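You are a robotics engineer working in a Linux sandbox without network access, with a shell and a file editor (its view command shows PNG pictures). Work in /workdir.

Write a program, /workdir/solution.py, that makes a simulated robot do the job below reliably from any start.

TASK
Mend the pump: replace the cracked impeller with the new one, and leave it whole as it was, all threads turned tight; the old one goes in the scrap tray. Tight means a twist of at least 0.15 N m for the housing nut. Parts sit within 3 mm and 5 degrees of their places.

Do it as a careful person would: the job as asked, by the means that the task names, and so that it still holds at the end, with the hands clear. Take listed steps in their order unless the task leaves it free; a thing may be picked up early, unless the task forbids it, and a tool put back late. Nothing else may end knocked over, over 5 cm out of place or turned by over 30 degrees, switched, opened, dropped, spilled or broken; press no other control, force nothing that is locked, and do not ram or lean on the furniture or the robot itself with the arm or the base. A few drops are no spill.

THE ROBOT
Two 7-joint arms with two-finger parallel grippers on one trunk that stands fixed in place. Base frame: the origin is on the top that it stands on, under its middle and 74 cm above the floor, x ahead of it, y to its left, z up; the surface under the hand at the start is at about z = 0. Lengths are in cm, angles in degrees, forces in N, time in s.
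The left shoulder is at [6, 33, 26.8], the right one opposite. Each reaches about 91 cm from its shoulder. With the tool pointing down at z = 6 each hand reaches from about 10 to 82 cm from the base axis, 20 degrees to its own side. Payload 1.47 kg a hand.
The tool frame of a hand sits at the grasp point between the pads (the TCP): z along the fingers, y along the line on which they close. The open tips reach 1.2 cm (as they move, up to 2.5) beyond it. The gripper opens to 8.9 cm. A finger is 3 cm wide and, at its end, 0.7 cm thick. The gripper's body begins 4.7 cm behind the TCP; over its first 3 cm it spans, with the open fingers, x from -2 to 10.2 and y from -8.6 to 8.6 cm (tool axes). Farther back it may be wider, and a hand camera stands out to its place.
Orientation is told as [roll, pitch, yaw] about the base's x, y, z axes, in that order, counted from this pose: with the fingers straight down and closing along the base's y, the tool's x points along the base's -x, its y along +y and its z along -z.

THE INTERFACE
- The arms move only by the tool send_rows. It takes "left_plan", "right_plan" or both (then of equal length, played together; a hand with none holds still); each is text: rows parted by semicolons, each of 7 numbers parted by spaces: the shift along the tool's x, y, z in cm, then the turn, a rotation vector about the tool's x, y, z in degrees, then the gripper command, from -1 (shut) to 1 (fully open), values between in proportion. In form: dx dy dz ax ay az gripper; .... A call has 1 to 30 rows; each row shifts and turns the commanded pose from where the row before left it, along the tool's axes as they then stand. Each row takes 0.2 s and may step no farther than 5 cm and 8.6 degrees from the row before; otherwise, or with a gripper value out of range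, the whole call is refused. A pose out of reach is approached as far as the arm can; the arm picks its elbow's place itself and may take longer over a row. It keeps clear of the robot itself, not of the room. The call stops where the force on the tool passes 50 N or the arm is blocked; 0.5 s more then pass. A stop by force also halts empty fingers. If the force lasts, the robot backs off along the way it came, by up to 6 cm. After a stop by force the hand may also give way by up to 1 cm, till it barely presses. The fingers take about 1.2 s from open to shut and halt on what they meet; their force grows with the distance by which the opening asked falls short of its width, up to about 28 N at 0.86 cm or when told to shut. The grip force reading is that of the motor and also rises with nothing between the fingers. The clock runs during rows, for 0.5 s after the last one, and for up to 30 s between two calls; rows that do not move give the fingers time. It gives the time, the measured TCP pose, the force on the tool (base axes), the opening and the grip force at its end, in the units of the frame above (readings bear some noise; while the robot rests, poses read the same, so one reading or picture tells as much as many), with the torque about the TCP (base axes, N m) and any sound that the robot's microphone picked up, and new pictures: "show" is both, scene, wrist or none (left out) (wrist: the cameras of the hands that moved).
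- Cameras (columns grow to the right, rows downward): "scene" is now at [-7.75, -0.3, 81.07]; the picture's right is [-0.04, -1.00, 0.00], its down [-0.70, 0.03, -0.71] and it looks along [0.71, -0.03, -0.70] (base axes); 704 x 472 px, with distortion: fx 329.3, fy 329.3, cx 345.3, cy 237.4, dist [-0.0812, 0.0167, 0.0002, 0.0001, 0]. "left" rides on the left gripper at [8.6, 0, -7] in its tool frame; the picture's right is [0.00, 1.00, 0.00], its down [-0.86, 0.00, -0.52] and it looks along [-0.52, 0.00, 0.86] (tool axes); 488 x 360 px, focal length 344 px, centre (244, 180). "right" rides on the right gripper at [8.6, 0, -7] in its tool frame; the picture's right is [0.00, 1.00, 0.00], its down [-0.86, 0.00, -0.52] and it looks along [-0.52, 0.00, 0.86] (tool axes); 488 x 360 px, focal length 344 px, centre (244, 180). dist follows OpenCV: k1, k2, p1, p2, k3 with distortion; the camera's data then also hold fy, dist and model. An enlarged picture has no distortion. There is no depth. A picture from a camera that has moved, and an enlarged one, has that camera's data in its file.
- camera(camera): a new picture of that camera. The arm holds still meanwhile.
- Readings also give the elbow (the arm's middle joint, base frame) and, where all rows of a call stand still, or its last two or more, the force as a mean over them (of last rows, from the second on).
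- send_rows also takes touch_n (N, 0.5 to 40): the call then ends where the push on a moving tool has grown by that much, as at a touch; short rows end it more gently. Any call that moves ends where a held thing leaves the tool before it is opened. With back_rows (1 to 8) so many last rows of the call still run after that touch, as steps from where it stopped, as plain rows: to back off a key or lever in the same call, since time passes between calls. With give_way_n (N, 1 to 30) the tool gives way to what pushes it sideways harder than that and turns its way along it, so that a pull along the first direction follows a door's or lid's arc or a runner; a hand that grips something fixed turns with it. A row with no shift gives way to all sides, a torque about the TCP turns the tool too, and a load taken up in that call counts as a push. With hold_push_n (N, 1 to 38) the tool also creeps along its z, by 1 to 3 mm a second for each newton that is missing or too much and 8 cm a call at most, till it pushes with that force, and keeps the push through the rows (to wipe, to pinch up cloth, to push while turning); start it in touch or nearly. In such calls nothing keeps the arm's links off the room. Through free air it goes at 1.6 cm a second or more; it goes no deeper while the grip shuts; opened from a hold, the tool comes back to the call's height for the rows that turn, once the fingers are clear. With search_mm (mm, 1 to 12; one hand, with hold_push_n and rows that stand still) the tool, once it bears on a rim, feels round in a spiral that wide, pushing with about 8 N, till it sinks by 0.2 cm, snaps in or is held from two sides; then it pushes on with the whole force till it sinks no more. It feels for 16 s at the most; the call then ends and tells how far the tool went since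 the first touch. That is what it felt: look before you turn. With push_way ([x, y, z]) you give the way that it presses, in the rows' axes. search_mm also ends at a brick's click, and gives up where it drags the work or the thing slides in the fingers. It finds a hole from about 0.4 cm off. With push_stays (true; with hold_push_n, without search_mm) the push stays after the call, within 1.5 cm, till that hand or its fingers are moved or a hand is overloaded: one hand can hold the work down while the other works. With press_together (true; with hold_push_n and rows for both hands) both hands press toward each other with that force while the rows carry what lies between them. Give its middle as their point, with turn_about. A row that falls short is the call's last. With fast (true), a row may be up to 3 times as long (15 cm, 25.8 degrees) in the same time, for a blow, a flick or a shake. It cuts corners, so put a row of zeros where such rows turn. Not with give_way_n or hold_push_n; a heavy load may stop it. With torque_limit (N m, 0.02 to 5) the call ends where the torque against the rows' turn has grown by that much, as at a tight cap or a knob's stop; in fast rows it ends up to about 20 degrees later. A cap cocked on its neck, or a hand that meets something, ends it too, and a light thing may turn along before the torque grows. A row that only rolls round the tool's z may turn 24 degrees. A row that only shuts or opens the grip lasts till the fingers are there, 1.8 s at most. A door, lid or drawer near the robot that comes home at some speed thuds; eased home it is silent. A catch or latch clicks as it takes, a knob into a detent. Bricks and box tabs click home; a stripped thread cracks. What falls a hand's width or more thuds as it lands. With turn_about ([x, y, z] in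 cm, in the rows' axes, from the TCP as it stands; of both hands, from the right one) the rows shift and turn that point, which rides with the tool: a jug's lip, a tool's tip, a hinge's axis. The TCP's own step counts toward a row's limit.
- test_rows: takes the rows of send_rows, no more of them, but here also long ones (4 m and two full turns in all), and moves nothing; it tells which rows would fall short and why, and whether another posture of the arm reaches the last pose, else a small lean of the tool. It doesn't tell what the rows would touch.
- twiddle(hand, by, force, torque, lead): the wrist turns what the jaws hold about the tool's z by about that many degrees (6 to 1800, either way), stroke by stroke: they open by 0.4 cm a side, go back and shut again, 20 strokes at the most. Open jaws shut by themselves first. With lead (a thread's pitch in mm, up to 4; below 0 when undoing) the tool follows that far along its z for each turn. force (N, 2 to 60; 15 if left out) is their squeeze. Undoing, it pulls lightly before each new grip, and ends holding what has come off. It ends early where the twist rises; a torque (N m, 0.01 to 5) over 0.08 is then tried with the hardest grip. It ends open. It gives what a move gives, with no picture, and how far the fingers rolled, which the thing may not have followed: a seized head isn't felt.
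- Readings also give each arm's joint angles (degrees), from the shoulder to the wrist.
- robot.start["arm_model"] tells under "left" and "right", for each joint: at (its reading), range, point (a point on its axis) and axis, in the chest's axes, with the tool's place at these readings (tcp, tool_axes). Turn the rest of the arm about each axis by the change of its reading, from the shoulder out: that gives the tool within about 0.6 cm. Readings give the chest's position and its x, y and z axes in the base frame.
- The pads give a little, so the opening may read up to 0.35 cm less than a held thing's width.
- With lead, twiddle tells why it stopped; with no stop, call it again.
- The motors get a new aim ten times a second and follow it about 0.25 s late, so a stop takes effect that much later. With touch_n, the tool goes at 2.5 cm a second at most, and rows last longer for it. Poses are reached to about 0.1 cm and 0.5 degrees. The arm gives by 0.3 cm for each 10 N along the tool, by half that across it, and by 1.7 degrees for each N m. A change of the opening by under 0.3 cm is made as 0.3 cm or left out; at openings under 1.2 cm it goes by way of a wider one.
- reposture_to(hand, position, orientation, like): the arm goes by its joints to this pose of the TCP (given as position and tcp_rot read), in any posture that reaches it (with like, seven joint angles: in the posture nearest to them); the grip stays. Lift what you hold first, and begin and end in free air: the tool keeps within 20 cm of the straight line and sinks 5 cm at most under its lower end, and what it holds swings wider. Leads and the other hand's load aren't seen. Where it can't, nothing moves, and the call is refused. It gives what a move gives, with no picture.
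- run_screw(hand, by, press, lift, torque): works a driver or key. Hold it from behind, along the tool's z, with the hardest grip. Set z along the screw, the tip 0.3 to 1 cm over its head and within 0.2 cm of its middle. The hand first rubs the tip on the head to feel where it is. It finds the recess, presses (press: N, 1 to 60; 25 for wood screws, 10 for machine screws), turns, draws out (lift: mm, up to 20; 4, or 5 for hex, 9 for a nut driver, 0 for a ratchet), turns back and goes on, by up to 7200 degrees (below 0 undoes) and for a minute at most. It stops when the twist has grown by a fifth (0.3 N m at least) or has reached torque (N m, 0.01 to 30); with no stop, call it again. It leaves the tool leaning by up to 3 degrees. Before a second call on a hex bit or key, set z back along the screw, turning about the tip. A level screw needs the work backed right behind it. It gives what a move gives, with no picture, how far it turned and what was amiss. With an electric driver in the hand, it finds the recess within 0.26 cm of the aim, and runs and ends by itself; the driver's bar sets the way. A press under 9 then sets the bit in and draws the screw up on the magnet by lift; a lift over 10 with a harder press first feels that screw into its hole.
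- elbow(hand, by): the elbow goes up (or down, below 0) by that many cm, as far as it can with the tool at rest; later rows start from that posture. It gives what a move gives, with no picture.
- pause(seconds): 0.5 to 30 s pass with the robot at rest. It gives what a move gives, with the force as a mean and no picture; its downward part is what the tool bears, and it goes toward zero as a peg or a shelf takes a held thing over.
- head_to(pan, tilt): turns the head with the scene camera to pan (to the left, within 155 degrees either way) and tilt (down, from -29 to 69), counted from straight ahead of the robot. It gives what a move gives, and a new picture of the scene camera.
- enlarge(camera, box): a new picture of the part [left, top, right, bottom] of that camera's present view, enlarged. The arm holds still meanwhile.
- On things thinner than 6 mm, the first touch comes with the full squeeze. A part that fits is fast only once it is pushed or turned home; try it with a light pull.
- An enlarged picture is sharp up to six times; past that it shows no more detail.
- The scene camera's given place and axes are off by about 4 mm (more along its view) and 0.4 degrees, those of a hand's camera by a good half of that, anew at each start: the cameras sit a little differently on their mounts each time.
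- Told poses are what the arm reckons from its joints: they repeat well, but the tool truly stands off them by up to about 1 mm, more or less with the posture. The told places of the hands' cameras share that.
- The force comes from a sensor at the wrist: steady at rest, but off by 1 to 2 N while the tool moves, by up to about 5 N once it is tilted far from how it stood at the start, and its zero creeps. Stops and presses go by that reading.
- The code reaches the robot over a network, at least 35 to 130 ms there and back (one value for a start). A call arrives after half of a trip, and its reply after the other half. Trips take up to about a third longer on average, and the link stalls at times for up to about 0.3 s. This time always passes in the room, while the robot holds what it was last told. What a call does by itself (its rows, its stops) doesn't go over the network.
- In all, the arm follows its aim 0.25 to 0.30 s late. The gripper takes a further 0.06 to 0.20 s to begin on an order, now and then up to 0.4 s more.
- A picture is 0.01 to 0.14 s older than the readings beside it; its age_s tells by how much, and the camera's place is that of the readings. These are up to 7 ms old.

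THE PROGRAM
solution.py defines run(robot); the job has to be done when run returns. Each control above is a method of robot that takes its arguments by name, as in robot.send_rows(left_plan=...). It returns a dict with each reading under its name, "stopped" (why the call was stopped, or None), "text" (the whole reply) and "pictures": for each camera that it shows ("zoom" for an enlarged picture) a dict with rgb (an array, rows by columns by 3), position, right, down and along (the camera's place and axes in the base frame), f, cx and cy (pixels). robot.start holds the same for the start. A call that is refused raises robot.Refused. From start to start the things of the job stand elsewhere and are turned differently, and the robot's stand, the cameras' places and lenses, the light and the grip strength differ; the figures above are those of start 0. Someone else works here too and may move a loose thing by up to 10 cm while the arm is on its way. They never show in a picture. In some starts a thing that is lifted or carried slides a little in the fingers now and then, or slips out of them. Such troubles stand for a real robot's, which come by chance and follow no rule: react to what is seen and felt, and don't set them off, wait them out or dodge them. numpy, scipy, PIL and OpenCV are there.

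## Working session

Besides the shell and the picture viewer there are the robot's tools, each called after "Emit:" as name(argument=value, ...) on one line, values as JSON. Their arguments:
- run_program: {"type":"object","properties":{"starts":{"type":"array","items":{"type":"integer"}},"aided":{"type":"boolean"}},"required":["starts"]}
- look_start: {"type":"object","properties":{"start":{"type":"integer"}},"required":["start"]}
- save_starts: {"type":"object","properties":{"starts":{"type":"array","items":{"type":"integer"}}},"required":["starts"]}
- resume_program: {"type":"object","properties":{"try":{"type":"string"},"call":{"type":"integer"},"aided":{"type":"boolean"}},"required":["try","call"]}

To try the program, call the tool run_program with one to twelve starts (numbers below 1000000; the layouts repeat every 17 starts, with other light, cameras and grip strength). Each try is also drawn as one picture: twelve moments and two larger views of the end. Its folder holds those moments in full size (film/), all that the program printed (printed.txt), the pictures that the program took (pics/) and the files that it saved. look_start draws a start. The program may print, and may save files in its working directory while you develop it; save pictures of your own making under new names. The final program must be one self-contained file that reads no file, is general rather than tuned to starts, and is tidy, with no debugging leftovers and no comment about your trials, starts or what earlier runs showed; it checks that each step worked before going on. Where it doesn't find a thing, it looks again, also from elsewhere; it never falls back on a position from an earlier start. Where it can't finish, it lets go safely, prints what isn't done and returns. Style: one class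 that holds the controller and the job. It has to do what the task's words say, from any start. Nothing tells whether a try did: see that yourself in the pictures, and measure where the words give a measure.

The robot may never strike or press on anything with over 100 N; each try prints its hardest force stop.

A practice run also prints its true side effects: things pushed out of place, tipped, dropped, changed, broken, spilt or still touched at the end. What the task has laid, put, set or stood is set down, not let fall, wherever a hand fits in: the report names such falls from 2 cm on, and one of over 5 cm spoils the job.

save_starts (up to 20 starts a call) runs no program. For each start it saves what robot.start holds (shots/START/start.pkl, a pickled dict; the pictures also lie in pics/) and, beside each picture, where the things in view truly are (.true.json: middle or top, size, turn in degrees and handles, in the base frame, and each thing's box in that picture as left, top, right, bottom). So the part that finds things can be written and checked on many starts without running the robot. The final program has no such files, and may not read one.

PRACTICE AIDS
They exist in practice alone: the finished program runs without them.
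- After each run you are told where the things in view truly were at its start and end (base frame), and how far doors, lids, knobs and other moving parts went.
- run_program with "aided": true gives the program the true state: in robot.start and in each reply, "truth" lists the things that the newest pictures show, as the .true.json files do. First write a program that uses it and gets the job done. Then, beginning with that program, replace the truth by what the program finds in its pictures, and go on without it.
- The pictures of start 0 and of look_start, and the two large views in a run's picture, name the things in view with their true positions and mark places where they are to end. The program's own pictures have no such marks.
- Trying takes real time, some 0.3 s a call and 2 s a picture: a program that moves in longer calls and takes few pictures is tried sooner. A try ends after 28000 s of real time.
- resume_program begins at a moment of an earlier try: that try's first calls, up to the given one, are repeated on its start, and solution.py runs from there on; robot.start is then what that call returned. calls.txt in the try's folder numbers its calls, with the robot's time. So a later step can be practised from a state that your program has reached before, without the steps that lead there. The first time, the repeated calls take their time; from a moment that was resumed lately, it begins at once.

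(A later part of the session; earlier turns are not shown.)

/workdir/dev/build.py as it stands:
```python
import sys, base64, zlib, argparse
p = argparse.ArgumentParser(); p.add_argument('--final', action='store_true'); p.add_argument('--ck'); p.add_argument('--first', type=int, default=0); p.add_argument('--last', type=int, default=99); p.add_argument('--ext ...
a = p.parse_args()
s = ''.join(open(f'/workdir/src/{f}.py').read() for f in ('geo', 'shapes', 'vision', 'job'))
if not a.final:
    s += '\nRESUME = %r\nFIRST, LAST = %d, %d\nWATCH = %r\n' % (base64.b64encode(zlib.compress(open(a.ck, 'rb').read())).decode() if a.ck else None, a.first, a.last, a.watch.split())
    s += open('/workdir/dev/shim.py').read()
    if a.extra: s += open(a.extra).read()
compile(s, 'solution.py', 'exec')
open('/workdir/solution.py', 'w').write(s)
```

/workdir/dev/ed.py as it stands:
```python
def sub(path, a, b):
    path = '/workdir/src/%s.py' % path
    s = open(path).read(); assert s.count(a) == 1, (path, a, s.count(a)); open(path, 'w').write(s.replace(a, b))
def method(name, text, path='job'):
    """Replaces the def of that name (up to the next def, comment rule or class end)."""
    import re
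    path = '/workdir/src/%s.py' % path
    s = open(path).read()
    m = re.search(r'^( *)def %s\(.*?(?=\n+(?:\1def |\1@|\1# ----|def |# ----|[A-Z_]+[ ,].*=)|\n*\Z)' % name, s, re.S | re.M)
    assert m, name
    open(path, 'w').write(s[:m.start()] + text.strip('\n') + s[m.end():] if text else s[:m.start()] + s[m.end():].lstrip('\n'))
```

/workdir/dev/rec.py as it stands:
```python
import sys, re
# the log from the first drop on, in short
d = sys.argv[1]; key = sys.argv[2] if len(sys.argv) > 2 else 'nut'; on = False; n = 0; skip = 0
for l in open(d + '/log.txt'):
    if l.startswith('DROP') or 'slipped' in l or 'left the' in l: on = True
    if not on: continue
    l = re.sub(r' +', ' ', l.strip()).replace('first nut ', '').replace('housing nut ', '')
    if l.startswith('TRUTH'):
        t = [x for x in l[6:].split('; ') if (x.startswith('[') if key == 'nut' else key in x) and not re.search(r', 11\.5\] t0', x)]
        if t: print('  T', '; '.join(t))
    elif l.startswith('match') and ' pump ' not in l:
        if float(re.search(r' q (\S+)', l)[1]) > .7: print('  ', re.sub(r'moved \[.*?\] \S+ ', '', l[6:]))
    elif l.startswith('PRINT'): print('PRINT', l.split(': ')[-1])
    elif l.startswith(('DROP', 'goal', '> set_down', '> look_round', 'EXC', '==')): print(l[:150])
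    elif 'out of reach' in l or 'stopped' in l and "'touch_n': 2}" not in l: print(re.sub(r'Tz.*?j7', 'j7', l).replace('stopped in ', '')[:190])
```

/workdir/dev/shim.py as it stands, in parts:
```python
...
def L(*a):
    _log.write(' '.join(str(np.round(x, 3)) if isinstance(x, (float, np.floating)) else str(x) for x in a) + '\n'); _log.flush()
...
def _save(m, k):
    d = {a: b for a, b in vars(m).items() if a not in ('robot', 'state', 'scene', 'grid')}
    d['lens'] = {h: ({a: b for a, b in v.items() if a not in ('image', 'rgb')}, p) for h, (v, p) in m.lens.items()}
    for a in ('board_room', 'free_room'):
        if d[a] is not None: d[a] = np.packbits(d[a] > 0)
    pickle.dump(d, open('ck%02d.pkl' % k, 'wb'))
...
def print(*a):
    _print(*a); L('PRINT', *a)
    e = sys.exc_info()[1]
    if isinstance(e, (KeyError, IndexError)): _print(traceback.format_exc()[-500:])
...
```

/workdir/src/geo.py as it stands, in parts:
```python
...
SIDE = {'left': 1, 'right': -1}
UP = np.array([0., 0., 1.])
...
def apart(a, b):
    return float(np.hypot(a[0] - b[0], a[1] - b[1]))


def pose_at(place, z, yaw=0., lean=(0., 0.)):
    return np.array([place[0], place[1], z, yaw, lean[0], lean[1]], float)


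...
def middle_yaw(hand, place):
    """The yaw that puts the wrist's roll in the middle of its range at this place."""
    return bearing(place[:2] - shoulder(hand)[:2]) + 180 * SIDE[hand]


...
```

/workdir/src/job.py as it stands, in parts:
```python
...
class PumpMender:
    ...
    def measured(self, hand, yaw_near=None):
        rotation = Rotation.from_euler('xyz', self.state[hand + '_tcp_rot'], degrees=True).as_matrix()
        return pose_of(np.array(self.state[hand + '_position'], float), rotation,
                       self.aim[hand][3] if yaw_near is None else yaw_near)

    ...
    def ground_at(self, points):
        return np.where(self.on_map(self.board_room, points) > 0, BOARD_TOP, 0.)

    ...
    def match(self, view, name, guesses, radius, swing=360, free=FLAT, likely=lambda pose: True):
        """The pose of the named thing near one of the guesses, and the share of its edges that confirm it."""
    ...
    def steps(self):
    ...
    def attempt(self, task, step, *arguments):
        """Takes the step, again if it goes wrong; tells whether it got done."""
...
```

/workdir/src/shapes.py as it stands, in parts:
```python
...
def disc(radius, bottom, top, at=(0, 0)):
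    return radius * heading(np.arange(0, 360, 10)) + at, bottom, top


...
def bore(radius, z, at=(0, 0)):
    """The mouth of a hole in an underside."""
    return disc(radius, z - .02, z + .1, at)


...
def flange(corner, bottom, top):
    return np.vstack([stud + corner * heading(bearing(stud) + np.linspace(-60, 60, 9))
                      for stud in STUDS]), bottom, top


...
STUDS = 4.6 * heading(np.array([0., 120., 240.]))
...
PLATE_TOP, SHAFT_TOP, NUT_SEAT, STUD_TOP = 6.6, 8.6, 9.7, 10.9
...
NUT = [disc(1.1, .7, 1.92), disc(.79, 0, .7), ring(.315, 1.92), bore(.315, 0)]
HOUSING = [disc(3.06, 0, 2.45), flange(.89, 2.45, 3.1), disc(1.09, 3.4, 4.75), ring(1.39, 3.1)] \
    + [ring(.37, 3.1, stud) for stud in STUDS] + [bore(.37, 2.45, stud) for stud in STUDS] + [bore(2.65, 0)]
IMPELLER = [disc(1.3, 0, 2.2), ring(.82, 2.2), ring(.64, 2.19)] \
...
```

```bash
cd /workdir && cat > /tmp/e.py <<'EOF'
exec(open('/workdir/dev/ed.py').read())
sub('shapes', "disc(3.06, 0, 2.45), flange(.89, 2.45, 3.1)", "disc(3.06, 0, 2.5), flange(.89, 2.5, 3.1)")
sub('shapes', "[bore(.37, 2.45, stud) for stud in STUDS] + [bore(2.65, 0)]", "[bore(.37, 2.5, stud) for stud in STUDS] + [bore(2.67, 0)]")
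EOF
python3 /tmp/e.py; cat > dev/mkres.py <<'EOF'
import sys, re, subprocess
# usage: mkres.py RUN "part name" [which slip] [last step]: builds a program that goes on from just after that slip
run, name = 'runs/' + sys.argv[1], sys.argv[2]; which = int(sys.argv[3]) if len(sys.argv) > 3 else 0
for l in open(run + '/log.txt'):
    if l.startswith('== step'): step = int(l.split()[2])
    m = re.match(r'\s+(\d+) send \S+ ([lr]) ', l)
    if m: call, hand = int(m[1]), {'l': 'left', 'r': 'right'}[m[2]]
    if l.startswith('PRINT') and name + ' slipped' in l:
        if not which: break
        which -= 1
last = int(sys.argv[4]) if len(sys.argv) > 4 else step
open('/tmp/x.py', 'w').write('''
def DRIVE(m):
    m.hand = %r; name = %r
    for h, side in SIDE.items():
        m.aim[h] = m.measured(h, middle_yaw(h, np.array(m.state[h + '_position'])) + side * m.state[h + '_joint angles'][6])
    m.opening[m.hand] = 0; m.fitted.discard(name); m.held = None
    pump, at = m.lying['pump'], m.pose
    m.lying[name] = pose_at(at, pump[2] + NUT_SEAT if apart(at, pump) < 5.5 else m.ground_at(at))
    L('DROP')
    for k in range(%d, %d):
        L('== step', k); _save(m, k)
        if not m.attempt(*m.steps()[k]): print('GAVE UP', k); break
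''' % (hand, name, step, last + 1))
subprocess.run(['python3', 'dev/build.py', '--ck', '%s/ck%02d.pkl' % (run, step), '--extra', '/tmp/x.py'])
print('resume at call', call)
EOF
python3 dev/mkres.py 035_start145 housing 0 7
```

```text
resume at call 261
```

Emit:
resume_program(try="035_start145", call=261, aided=true)

```text
start 145: the program ran to its end; ended at 923 s after 277 calls; force stops 0; side effects: none; picture: runs/036_start145/film.png
truly, at the start (base frame, cm): impeller middle [26.0, 14.8, 2.0], turned 132.0 degrees; pump housing middle [32.2, -5.0, 9.9], turned -90.0 degrees; housing nut middle [35.6, -5.0, 11.5], turned -90.0 degrees; housing nut middle [28.7, -1.0, 11.5], turned -90.0 degrees; housing nut middle [28.7, -9.0, 11.5], turned -90.0 degrees; scrap tray top [39.0, 16.5, 1.3], turned -90.0 degrees; water pump leaflet middle [60.0, 21.0, 13.3], turned -92.0 degrees; scrap tray middle [39.0, 16.5, 2.3], turned -90.0 degrees; water pump body middle [31.0, -5.0, 6.4], turned -90.0 degrees; water pump kit board middle [33.0, -5.0, 0.5], turned -90.0 degrees; striped t-shirt middle [61.8, -18.0, 3.9], its own corners (two of the hem, then the upper outer ends) [[69.9, -18.5, 0.6], [62.3, -20.3, 0.5], [60.2, -8.2, 0.5], [67.9, -25.3, 0.7]], the middle of its top edge [52.8, -12.7, 0.5], 17% lying open; white washing basket middle [62.7, -17.0, 4.5], turned -90.0 degrees
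truly, at the end (base frame, cm): pump housing middle [30.4, -6.1, 9.9], turned 150.0 degrees; housing nut middle [43.9, -5.1, 1.9], turned -123.0 degrees; housing nut middle [30.0, -19.1, 1.9], turned -63.0 degrees; housing nut middle [43.9, -13.0, 1.9], turned 86.0 degrees; cracked impeller middle [39.1, 16.3, 2.4], turned -121.0 degrees; scrap tray top [39.0, 16.5, 1.3], turned -90.0 degrees; water pump body middle [31.0, -5.1, 6.4], turned -90.0 degrees; water pump kit board middle [33.0, -5.0, 0.5], turned -90.0 degrees; scrap tray middle [39.0, 16.5, 2.3], turned -90.0 degrees; striped t-shirt middle [61.8, -18.1, 3.9], its own corners (two of the hem, then the upper outer ends) [[69.8, -18.6, 0.6], [62.3, -20.4, 0.5], [60.1, -8.3, 0.5], [67.9, -25.4, 0.7]], the middle of its top edge [52.7, -12.9, 0.5], 17% lying open; white washing basket middle [62.7, -17.1, 4.5], turned -90.0 degrees; water pump leaflet middle [60.0, 21.0, 13.3], turned -92.0 degrees
To take off the housing: the housing was missed by the fingers.
To put the housing back: the housing was missed by the fingers.
end 923.2
```

```bash
cd /workdir; python3 dev/rec.py runs/036_start145 "pump housing" | grep -v impeller | sed 's/pump housing //; s/housing //' | cut -c1-170 | head -64
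```

```text
DROP
== step 4
goal [ 33.85 -10.49 15.9 120. 0. 0. ] cost 0.0
  T [43.9, -17.0, 3.3] t180 y139.0
   2 r 3 [ 37.44 -12.12 12.54 331.03 7.91 -86.94] q 0.76 n 191
goal [ 33.85 -10.49 15.9 240. 0. 0. ] cost 0.0
goal [ 33.85 -10.49 23.9 240. 0. 0. ] cost 0.0
goal [ 33.85 -10.49 23.9 120. 0. 0. ] cost 0.0
> look_round housing
   8 r 4.75 [ 43.17 -17.79 5.72 224.47 41.74 175. ] q 0.93 n 45
goal [ 43.17 -17.79 19.72 240. 0. 0. ] cost 0.0
   13 r 2 [ 43.17 -17.77 5.76 17.87 -160.66 80.87] q 1.00 n 1
goal [ 43.6 -17.27 6.1 228.7 -22.42 19.74] cost 8.189
   14 r 1 [ 43.26 -17.77 5.74 207.09 -67.74 -166.54] q 0.98 n 1
44 send 583.6 l [44.4, -16.55, 8.06] [-0.2, -29.7, -131.1] F [-0.4, 0.2, 1.6] j7 85.0 {'touch_n': 6} ['row 3 (left hand): TOUCH']
PRINT the was missed by the fingers.
goal [ 43.26 -17.77 20.74 120. 0. 0. ] cost 0.0
   15 r 3 [ 43.17 -17.81 5.68 185.05 -98.28 -150.63] q 0.92 n 1
goal [ 42.05 -17.59 5.54 168.67 -11.69 -58.71] cost 8.802
   16 r 1 [ 43.14 -17.79 5.73 138.47 149.95 99.28] q 0.96 n 1
> set_down
  T [44.0, -17.0, 6.3] t180 y139.0
   17 r 0.8 [ 43.14 -17.8 8.77 189.28 -91.47 -153.9 ] q 0.95 n 3
goal [36. 33.22 4.39 90.76 28.99 -0.11] cost 2.899
== step 5
goal [ 30.96 -5.04 10.15 179.99 0. 0. ] cost 0.0
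  T [37.0, 35.2, 2.6] t87 y-5.0
goal [ 39.24 16.79 15.9 120. 0. 0. ] cost 0.0
   21 tray r 3 [38.99 16.48 0.9 0.1 0. 0. ] q 0.86 n 1
> set_down
goal [ 38.28 16.8 4.61 149.64 -8.97 -17.87] cost 3.046
goal [ 38.99 16.48 15.9 120. 0. 0. ] cost 0.0
   23 tray r 3 [38.97 16.5 0.9 0.07 0. 0. ] q 0.93 n 1
== step 6
goal [ 26.23 15.05 15.9 120. 0. 0. ] cost 1.088
goal [ 25.97 14.82 3.5 131.83 0.19 0.29] cost 1.151
goal [ 31.03 -5.08 10.15 179.63 0. 0. ] cost 0.0
145 send 724.1 l [31.08, -5.05, 12.08] [0.1, -0.3, -180.0] F [-0.6, 0.0, -0.4] j7 60.6 foot 1.87 {'touch_n': 4} ['row 9 (left hand): TOUCH']
163 send 746.9 l [31.03, -4.99, 12.21] [-0.1, 0.0, -180.0] F [0.0, -0.1, 0.6] j7 60.7 {'touch_n': 4} ['row 18 (left hand): TOUCH']
goal [ 31. -5.04 10.15 120.15 0. 0. ] cost 0.0
== step 7
goal [ 36. 33. 18.27 120. 0. 0. ] cost 0.0
   35 r 3 [ 36.02 32.76 3.03 150.53 -86.47 -0.8 ] q 0.94 n 1
goal [ 35.97 38.25 5.13 270.53 -30. -0.28] cost 3.47
   36 r 1 [ 36.02 32.71 3.04 150.6 -86.07 -0.9 ] q 0.98 n 1
  T [37.0, 35.0, 5.5] t86 y-6.0
   37 r 0.8 [ 36.09 32.54 5.95 151.14 -85.97 -1.64] q 0.98 n 3
> set_down
   38 r 0.8 [ 36.1 32.54 5.94 151.1 -85.97 -1.59] q 0.99 n 3
goal [ 38.21 -23. 6.76 180.2 0.41 -55.88] cost 5.588
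goal [ 40. -23. 15.92 180. 0. 0. ] cost 0.0
  T [40.8, -24.0, 3.3] t0 y-150.0
   39 r 3 [ 40.22 -22.99 0.92 59.71 0. 0. ] q 0.91 n 1
goal [ 40.22 -22.99 6.92 179.71 0. 0. ] cost 0.0
   40 r 1 [ 40.21 -22.98 0.92 59.68 0. 0. ] q 0.96 n 1
PRINT the was missed by the fingers.
goal [ 40.21 -22.98 15.92 120. 0. 0. ] cost 0.0
  T [34.6, -29.1, 3.3] t0 y-113.0
goal [ 40.21 -22.98 15.92 0. 0. 0. ] cost 0.0
goal [ 37.11 -17.9 23.14 0. -12.8 -7.82] cost 1.5
   45 r 11 [ 33.38 -28.7 1.02 97.28 -1.33 1.21] q 0.87 n 1
goal [ 33.51 -28.57 7.02 77.28 -1.33 1.21] cost 0.179
   46 r 1 [ 33.39 -28.77 1.02 97.59 -1.25 1.29] q 0.88 n 1
  T [34.6, -29.1, 6.3] t0 y-113.0
```

```bash
cd /workdir && wc -l src/*.py && cat dev/build.py && cat dev/mkdrop.py && ls runs | tail -20
```

```text
  250 src/geo.py
  916 src/job.py
  101 src/shapes.py
  225 src/vision.py
 1492 total
import sys, base64, zlib, argparse
p = argparse.ArgumentParser(); p.add_argument('--final', action='store_true'); p.add_argument('--ck'); p.add_argument('--first', type=int, default=0); p.add_argument('--last', type=int, default=99); p.add_argument('--extra'); p.add_argument('--watch', default='')
a = p.parse_args()
s = ''.join(open(f'/workdir/src/{f}.py').read() for f in ('geo', 'shapes', 'vision', 'job'))
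if not a.final:
    s += '\nRESUME = %r\nFIRST, LAST = %d, %d\nWATCH = %r\n' % (base64.b64encode(zlib.compress(open(a.ck, 'rb').read())).decode() if a.ck else None, a.first, a.last, a.watch.split())
    s += open('/workdir/dev/shim.py').read()
    if a.extra: s += open(a.extra).read()
compile(s, 'solution.py', 'exec')
open('/workdir/solution.py', 'w').write(s)
import sys
# usage: mkdrop.py "SALT, RANGE, LEAN, DROPS" "python list of steps"
open('/tmp/x.py','w').write('SALT, RANGE, LEAN, DROPS = %s\n' % sys.argv[1] + open('/workdir/dev/drop.py').read() + ('''
def DRIVE(m):
    steps = m.steps()
    for k, step in enumerate(%s):
        L('== step', k, step[0], 'call', _n[0]); _save(m, k)
        if not m.attempt(*step): print('GAVE UP', k); return
''' % sys.argv[2] if len(sys.argv) > 2 else ''))
031_start210
032_start139
033_start105
033_start134
033_start139
033_start142
033_start143
033_start156
033_start159
033_start210
034_start156
035_start144
035_start145
035_start146
035_start147
035_start148
035_start149
035_start150
035_start151
036_start145
```

```bash
cd /workdir && sed -n 1,420p src/job.py
```

```text
# ---------------------------------------------------------------- the controller and the job

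class PumpMender:
    """A step that has to be taken again raises LookupError; one that can't be done, RuntimeError."""

    def __init__(self, robot):
        self.robot, self.state = robot, dict(robot.start)
        self.aim, self.opening, self.lens, self.mount = {}, {}, {}, {}
        for hand, side in SIDE.items():
            place, roll = np.array(self.state[hand + '_position']), self.state[hand + '_joint angles'][6]
            self.aim[hand] = self.measured(hand, middle_yaw(hand, place) + side * roll)
            self.opening[hand] = self.state[hand + '_width']
            self.lens[hand] = view_of(robot.start['pictures'][hand]), self.aim[hand]
        self.hand = None            # the hand in the work area; the other is parked
        self.worker = None          # the hand that works on the pump
        self.held = None            # the name of what the hand holds
        self.grasp = None           # its pose in the hand's frame
        self.lying = {}             # where the loose things were last seen
        self.fitted = {'old impeller', 'housing', *NUTS}
        self.stud = dict(zip(NUTS, STUDS))
        self.idle_twist = 0.        # the torque that the open hand reads
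        self.snags = []             # poses that a hand did not get to
        self.failures = 0           # of the present step
        self.grid = ground(MAP_MIDDLE, BOARD_TOP, MAP_HALF, CELL)
        self.board_room = self.free_room = self.scene = None

    # ---- moving

    def call(self, control, **arguments):
        reply = getattr(self.robot, control)(**arguments)
        self.state.update(reply)
        return reply

    def measured(self, hand, yaw_near=None):
        rotation = Rotation.from_euler('xyz', self.state[hand + '_tcp_rot'], degrees=True).as_matrix()
        return pose_of(np.array(self.state[hand + '_position'], float), rotation,
                       self.aim[hand][3] if yaw_near is None else yaw_near)

    def reading(self, name):
        return np.array(self.state[self.hand + '_' + name])

    @property
    def pose(self):
        return self.aim[self.hand]

    @property
    def veer(self):
        """A turn of the preferred yaw, so that each attempt comes from another side."""
        return (0, -55, 55, -110, 110, -165, 165)[self.failures % 7]

    @property
    def held_pose(self):
        return compose(self.measured(self.hand), self.grasp)

    def send(self, poses, **options):
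        """Leads the hand through the poses; tells whether it got to the last."""
        hand = self.hand
        for first in range(0, len(poses), 30):
            part = [self.pose, *poses[first:first + 30]]
            reply = self.call('send_rows', **{hand + '_plan': rows_text(part, self.opening[hand])}, **options)
            short = bool(reply['stopped']) or 'out of reach' in reply['text']
            self.aim[hand] = self.measured(hand, part[len(part) // 2][3]) if short else part[-1]
            if self.held and self.reading('width') < .6 * kind(self.held)['width']:
                at, pump = self.held_pose, self.lying['pump']
                z = pump[2] + NUT_SEAT if apart(at, pump) < 5.5 else self.ground_at(at)
                self.lose(self.held, pose_at(at, z, at[3]), 'slipped out of the fingers')
            if short:
                return False
        return True

    def lose(self, name, pose, how):
        """Notes that the part is no longer where it was taken to be."""
        self.held, self.lying[name] = None, pose
        self.fitted.discard(name)
        raise LookupError('the %s %s' % (name, how))

    def move(self, goal, step=3., **options):
        return self.send(line(self.pose, goal, step), **options)

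    def push(self, rise):
        """A small step up or down that gives way to what pushes the hand sideways; gives the upward force."""
        self.move(self.pose + [*(.015 * self.reading('wrist_force')[:2]), rise, 0, 0, 0], .15)
        return self.reading('wrist_force')[2]

    def roll_to(self, yaw, degrees=23.9, **options):
        return self.send(line(self.pose, pose_at(self.pose, self.pose[2], yaw, self.pose[4:]), 1, degrees), **options)

    def grip(self, width):
        self.opening[self.hand] = width
        self.send([self.pose])
        return float(self.reading('width'))

    def reaches(self, poses):
        plan = {self.hand + '_plan': rows_text(thinned([self.pose, *poses], 31), self.opening[self.hand])}
        return 'short' not in self.robot.test_rows(**plan)['text']

    def way_to(self, goal):
        """Poses that lead to the goal: straight, by a place with room to turn, or after rolling the camera
        out of the way. None if there are none."""
        hand, here, step = self.hand, self.pose, 3. if self.held else 4.5
        before, after = (carried_to(hand, pose, OPEN_PLACE, TRAVEL + 5) for pose in (here, goal))
        ways = [route(hand, here, goal, step),
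                route(hand, here, before, step) + line(before, after, step) + route(hand, after, goal, step)]
        if here[2] > 15:
            unrolled = pose_at(here, here[2], middle_yaw(hand, here), here[4:])
            ways.append(line(here, unrolled, step) + route(hand, unrolled, goal, step))
        return next(filter(self.reaches, ways), None)

    def anchor(self):
        """Takes the free hand to be where it reads, so that the next move makes up for the difference."""
        self.aim[self.hand] = self.pose + .7 * (self.measured(self.hand) - self.pose)

    def try_go(self, goal):
        """Takes the hand to the goal, feeling its way down; tells whether it got there."""
        poses = self.way_to(goal) or []
        high = max((k + 1 for k, pose in enumerate(poses) if pose[2] > TRAVEL - .1), default=0)
        if poses and self.send(poses[:high]) and self.send(poses[high:], touch_n=12):
            self.anchor()
            return True
        self.snags.append(goal)
        return False

    def go(self, goal):
        if not self.try_go(goal):
            raise LookupError('the %s hand did not get through' % self.hand)

    def park(self):
        if self.hand:
            self.go(parking(self.hand, self.pose))

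    def tuck(self, hand):
        """Parks the hand by the arm's joints, in the posture that leaves the most room."""
        place = parking(hand, self.aim[hand])[:3]
        yaw = float(middle_yaw(hand, place))
        self.call('reposture_to', hand=hand, position=place.tolist(), orientation=[0, 0, yaw % 360], like=TUCKED)
        self.aim[hand] = self.measured(hand, yaw)

    def get_free(self):
        """Gets the arm out of a posture from which no rows lead away."""
        if self.hand and self.held not in self.fitted and not self.way_to(parking(self.hand, self.pose)):
            self.move(raised(lofted(self.hand, self.pose), 6), touch_n=12)
            if self.pose[2] > TRAVEL + 3:
                self.tuck(self.hand)

    def use(self, hand):
        if hand != self.hand:
            self.park()
            self.hand = hand
            # The right shoulder bulges to one side, toward a pump that stands near it.
            if hand == 'left' and apart(self.lying['pump'], shoulder('right')) < 36 \
                    and self.state['right_joint angles'][0] < -10:
                self.tuck('right')
        if hand not in self.mount:
            self.calibrate()

    # ---- choosing places

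    def on_map(self, layer, points):
        cells = np.round((np.asarray(points)[..., :2] - self.grid[0, 0, :2]) / CELL).astype(int)
        return layer[tuple(np.moveaxis(np.clip(cells, 0, len(layer) - 1), -1, 0))]

    def ground_at(self, points):
        return np.where(self.on_map(self.board_room, points) > 0, BOARD_TOP, 0.)

    def room_at(self, points, but):
        """How far the points are from all known things but one; over the pump, its finer shape counts."""
        over = points[:, 2].min() > PLATE_TOP
        return np.min([np.full(len(points), 50.)]
                      + [gaps(self.shape_of(name) if over else kind(name)['bulk'], pose, points)
                         for name, pose in self.lying.items() if name != but], 0)

    def cost(self, goal, name):
        """How badly the hand fits there when it is opened for the named thing."""
        points = np.vstack([hand_points(kind(name, self.lying.get(name))['opening']) @ axes(goal).T + goal[:3],
                            wrist(self.hand, goal) + 7 * np.vstack([np.eye(3), -np.eye(3)])])
        margin = np.interp(points[:, 2], [0, 4, 11, 14, 27, 28], [2, 5, 5, 2, 2, 0])
        tight = 3 * np.maximum(1.2 - self.room_at(points, name), 0) ** 2 \
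            + np.maximum(margin - self.on_map(self.free_room, points), 0) / 4 \
            + np.maximum(self.ground_at(points) + .1 - points[:, 2], 0) * 10
        snags = sum(np.linalg.norm((goal - snag) / [8, 8, 8, 30, 12, 12]) < 1 for snag in self.snags)
        return tight.sum() + strain(self.hand, goal) + tilt(goal) / 10 + 4 * snags

    def choose(self, goals, name, yaw=None, extra=0.):
        """The best of the goals that the hand can reach, or None. It prefers that yaw, else the present one."""
        goals = [wound(self.hand, goal) for goal in goals]
        yaw = (self.pose[3] if yaw is None else yaw) + self.veer
        costs = np.array([self.cost(goal, name) + abs(goal[3] - yaw) / 300 for goal in goals])
        ranked = [goals[k] for k in np.argsort(costs + extra) if costs[k] < 25]
        return next((goal for goal in ranked[:10] + ranked[10:100:6] if self.way_to(goal)), None)

    def hands_for(self, place):
        """The hands that might reach the place, the fitter first."""
        if self.held:
            return [self.hand]
        costs = {hand: place_strain(hand, place) + 3 * (hand != self.worker) for hand in SIDE}
        return [hand for hand in sorted(SIDE, key=costs.get) if costs[hand] < min(costs.values()) + 40]

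    def free_spots(self, name):
        """A few places where the part can stand: on the board or, second best, on the table beside it."""
        radius, cells = kind(name)['radius'], self.grid[::4, ::4].reshape(-1, 3)
        inset = self.on_map(self.board_room, cells)
        cells = np.c_[cells[:, :2], self.ground_at(cells)][
            (abs(inset) > min(radius, 3.5) + 1.5) & (inset > -10) & (cells[:, 0] > 14 + radius)
            & (self.on_map(self.free_room, cells) > radius + 1)]
        room = self.room_at(cells + [0, 0, .3], name) - radius
        if 'tray' in self.lying:
            room[gaps(TRAY, self.lying['tray'], cells + UP) < 0] = 0
        costs = [np.maximum(5 - gap, 0) ** 2 / 2 + apart(cell, self.lying['pump']) / 5 + 5 * (cell[2] == 0)
                 + sum(place_strain(hand, cell) for hand in (self.hand, self.worker))
                 for cell, gap in zip(cells, room)]
        spots = []
        for k in np.argsort(costs):
            if room[k] > 1 and all(apart(cells[k], spot) > 5 for spot in spots):
                spots.append(cells[k])
        return spots[:6]

    # ---- looking

    def look(self, middle, radius):
        """An enlarged view from the hand's camera of what lies within the radius of a point."""
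        pose, (lens, taken_at) = self.measured(self.hand), self.lens[self.hand]
        point = axes(taken_at) @ ((middle - pose[:3]) @ axes(pose)) + taken_at[:3]
        return view_of(self.enlarge(self.hand, lens, point, radius), self.mount.get(self.hand, np.zeros(6)),
                       [(fingers(self.reading('width')), pose)])

    def look_at(self, name, guess, radius):
        """A view of where the thing may be, which knows what stands in the way."""
        part = kind(name)
        view = self.look(middle_of(name, guess), part['radius'] + radius)
        if self.held and name != self.held:
            view['covers'].append((kind(self.held)['shape'], self.held_pose))
        if name == 'pump':
            view['covers'] += [(kind(other)['bulk'], self.seat_pose(other))
                               for other in self.fitted if 'impeller' in other]
        elif name != 'tray' and 'tray' in self.lying:
            view['covers'].append((TRAY_BULK[1:], self.lying['tray']))
        return view

    def enlarge(self, camera, view, point, radius):
        size = np.array(view['rgb'].shape[1::-1]) / 2
        half = size * np.clip(view['f'] * radius / np.linalg.norm(point - view['eye']) / size[1], 1 / 6, 1)
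        middle = np.clip(project(view, point), half, 2 * size - half)
        box = [int(round(edge)) for edge in (*(middle - half), *(middle + half))]
        return self.call('enlarge', camera=camera, box=box)['pictures']['zoom']

    def shape_of(self, name):
        if name != 'pump':
            return kind(name)['shape']
        parts = [part for part in sorted(self.fitted) if 'impeller' not in part]
        return BARE_PUMP + [prism for part in parts for prism in shifted(kind(part)['shape'], *self.seat(part))]

    def seat(self, name):
        return (self.stud[name], NUT_SEAT) if name in NUTS else (np.zeros(2), PLATE_TOP)

    def seat_pose(self, name):
        return compose(self.lying['pump'], pose_at(*self.seat(name)))

    def match(self, view, name, guesses, radius, swing=360, free=FLAT, likely=lambda pose: True):
        """The pose of the named thing near one of the guesses, and the share of its edges that confirm it."""
        shape, part = self.shape_of(name), kind(name)
        step, extent = 20 / min(part['radius'], 5), radius + part['radius']
        count = min(swing, part['period'] / 2) // step
        found = []
        for guess in guesses:
            poses = [guess + [0, 0, 0, yaw, 0, 0] for yaw in np.arange(-count, count + 1) * step]
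            cell = .06 if extent < 5 else .1 if extent < 12 else .16
            found += [item for item in best_matches(view, shape, poses, radius, cell)[:3] if likely(item[1])]
        best = guesses[0], 0.
        for _, pose in sorted(found, key=lambda item: -item[0])[:30]:
            pose, quality, _ = fit([view], shape, pose, free)
            if quality > best[1] and likely(pose):
                best = pose, quality
            if best[1] > SURE:
                break
        return best

    def survey(self):
        """Maps the board and the free table round it from the head's camera."""
        self.park()
        for head in (None, (0, 60), (0, 42), (35, 55), (-35, 55)):
            reply = self.call('head_to', pan=head[0], tilt=head[1]) if head else self.call('camera', camera='scene')
            self.scene = view_of(reply['pictures']['scene'])
            hue, saturation, value = seen = colours(self.scene, self.grid)
            green = patches(morphed(coloured('board', *seen), cv2.MORPH_OPEN, 3))
            if green and green[0].sum() * CELL ** 2 > 700:
                break
        else:
            raise RuntimeError("the kit's board is not in sight")
        board = morphed(hull(green[0]), cv2.MORPH_DILATE, 3)
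        rim = morphed(board, cv2.MORPH_DILATE, 17) & ~board & (value > 0)
        table = (np.abs(hue - np.median(hue[rim])) < 9) & (saturation > .65 * np.median(saturation[rim]))
        free = morphed(table | morphed(board, cv2.MORPH_DILATE, 5), cv2.MORPH_CLOSE, 3)
        for patch in patches(~free):
            free |= patch & (patch.sum() * CELL ** 2 < 100)
        free = next(patch for patch in patches(free) if patch[board].any())
        self.board_room = room_within(board) - room_within(~board)
        self.free_room = room_within(free | (self.grid[..., 0] < 14))

    def sightings(self, view, name):
        """Places where the view shows the thing's colour in about its size, the likeliest first."""
        fine = ground(MAP_MIDDLE, BOARD_TOP + 1, MAP_HALF, CELL / 2)
        seen = colours(view, fine)
        mask = coloured(name, *seen) & ~coloured('board', *seen)
        mask &= (self.on_map(self.board_room, fine) > (0 if name == 'pump' else -25)) \
            & (self.on_map(self.free_room, fine) > 0) & (fine[..., 0] > 2)
        mask = morphed(morphed(mask, cv2.MORPH_CLOSE, 3), cv2.MORPH_OPEN, 7 if name == 'pump' else 3)
        area, found = np.pi * kind(name)['radius'] ** 2, []
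        for patch in patches(mask):
            share = patch.sum() * (CELL / 2) ** 2 / area
            if .04 < share < 4:
                found.append((abs(np.log(share)), fine[patch].mean(0)))
        return [place for _, place in sorted(found, key=lambda item: item[0])]

    def spot_from_head(self, name):
        """Finds the pump or the tray in the head's camera; tells whether it did."""
        for place in self.sightings(self.scene, name)[:3]:
            view = view_of(self.enlarge('scene', self.scene, place, 15))
            pose, quality = self.match(view, name, [pose_at(place, BOARD_TOP)], 7)
            if quality > .35:
                self.lying[name] = pose
                return True
        return False

    def find_pump(self):
        self.survey()
        if not self.spot_from_head('pump'):
            self.call('head_to', pan=self.veer / 5, tilt=55)
            raise LookupError('the pump is not in sight')

    def calibrate(self):
        """Finds how the hand's camera truly sits, from views of the pump all round."""
        views, poses = [], []
        self.opening[self.hand] = 8.9
        turns = np.linspace(-135, 135, 6) + middle_yaw(self.hand, self.lying['pump'])
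        for k, yaw in enumerate(turns if self.pose[3] < turns.mean() else turns[::-1]):
            pump = self.lying['pump']
            if self.try_go(pose_at(pump[:2] + 2.5 * heading(yaw + 90 * (k % 3 - 1)), TRAVEL + 3 * (k % 2), yaw)):
                view = self.look_at('pump', pump, 0)
                pose, quality = self.match(view, 'pump', [pump], 3, 12)
                if quality > .4:
                    views, poses, self.lying['pump'] = views + [view], poses + [pose], pose
        if len(views) > 2:
            pose, quality, mount = fit(views, self.shape_of('pump'), np.mean(poses, 0), FLAT,
                                       (.5, .3, .15, .08, .05), calibrate=True)
            if quality > .6:
                self.lying['pump'], self.mount[self.hand] = pose, mount
                return
        self.find_pump()
        raise LookupError('the views of the pump do not agree')

    def see_pump(self, yaw):
        """Measures the pump from above, looking past what the hand holds."""
        for radius, height in ((2, 22), (12, 27), (2, 22)):
            pump = self.lying['pump']
            self.go(pose_at(pump[:2] + 3 * heading(yaw), height, yaw))
            pose, quality = self.match(self.look_at('pump', pump, radius - 2), 'pump', [pump], radius, 4 * radius)
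            if .35 < quality <= .6 and apart(pose, pump) < .3:
                return
            if quality > .6:
                self.lying['pump'] = pose
                if radius == 2:
                    return
        self.find_pump()
        raise LookupError('the pump is not where it was seen')

    def see_held(self):
        """Measures how the part sits in the fingers."""
        name, hand, guess = self.held, self.measured(self.hand), self.held_pose
        view = self.look_at(name, guess, 1.2)
        pose, quality = self.match(view, name, [raised(guess, by) for by in (0, -.5, .5)], .8, 10, ALL,
                                   partial(between_fingers, name, hand))
        if np.linalg.norm(pose[4:] - hand[4:]) < 2.5:
            pose = fit([view], kind(name)['shape'], np.r_[pose[:4], hand[4:]], LEVEL)[0]
        if quality > .6:
            self.grasp = compose(inverse(hand), pose)

    def see_fitted(self, name):
        """How high over its seat the part is seen; None if it is not on or just over it."""
        seat = self.seat_pose(name)
        view = self.look_at(name, seat, 1.5)
        pose, quality = self.match(view, name, [raised(seat, by) for by in (0, .6, 1.2, 1.9)], .6, free=ALL)
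        if quality > .6 and apart(pose, seat) < .6 and tilt(pose) < 10:
            ray = backed(pose, kind(name)['height'])[:3] - view['eye']
            return float(pose[2] - seat[2] + ray[2] * (ray[:2] @ (seat - pose)[:2]) / (ray[:2] @ ray[:2] + 10))
        return None

    def restings(self, name, guess, eye):
        """The poses in which the part can lie, on the ground or on the kit, where the eye sees the guess."""
        part, ray, pump = kind(name), middle_of(name, guess) - eye, self.lying['pump']
        grounds = set(self.ground_at(guess[:2] + 3 * heading(np.arange(0, 360, 90))))
        levels = [(z, pump, np.inf) for z in grounds] + [(pump[2] + 2, pump, 12)] \
            + [(pump[2] + z, pump, 5 + part['radius']) for z in (PLATE_TOP, 8.3, NUT_SEAT)] \
            + [(self.lying[other][2] + .4, self.lying[other], 9) for other in {'tray'} & set(self.lying)]
        for (level, centre, extent), angle in product(levels, part['tilts']):
            for way in np.linspace(0, 360, 1 + int(16 * np.sin(np.radians(angle))), endpoint=False):
                pose = pose_at((0, 0), 0, way + 90, angle * heading(way))
                z = level + middle_of(name, pose)[2] - lowest(part['shape'], pose)
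                middle = eye + ray * (z - eye[2]) / ray[2]
                if apart(middle, centre) < extent:
                    yield pose + [*(middle - middle_of(name, pose)), 0, 0, 0]

    def could_be(self, name, view, pose):
        """Whether the view shows the thing's colour at that pose, clear of the pump and the other parts."""
        part, middle = kind(name), middle_of(name, pose)
        for other in {*NUTS, 'old impeller'} - {name} if name in NUTS else ():
            at = self.seat_pose(other) if other in self.fitted & {*NUTS} else self.lying.get(other)
            if at is not None and apart(*project(view, [middle, middle_of(other, at)])) \
                    < (kind(other)['radius'] + .1) * view['f'] / np.linalg.norm(middle - view['eye']):
                return False
        patch = ground(middle, middle[2], .6 * part['radius'], .12 * part['radius'])
        return gaps(PUMP_CORE, self.lying['pump'], middle[None])[0] > part['height'] / 2 - .8 \
            and coloured(name, *colours(view, patch), mirroring=True).mean() > .25

    def match_lying(self, name, guess, radius):
        """The pose of a loose thing near the guess, and the share of its edges that confirm it."""
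        view = self.look_at(name, guess, radius + .5)
        free = FLAT if name in (*NUTS, 'tray') else ALL     # a nut's knurls would confirm almost any lean
        stands = name == 'housing' and radius < 4 and tilt(guess) < 2 and guess[2] < BOARD_TOP + .3
        likely = partial(self.could_be, name, view)
        best = self.match(view, name, [guess], radius, 360, FLAT if stands else free, likely)
```

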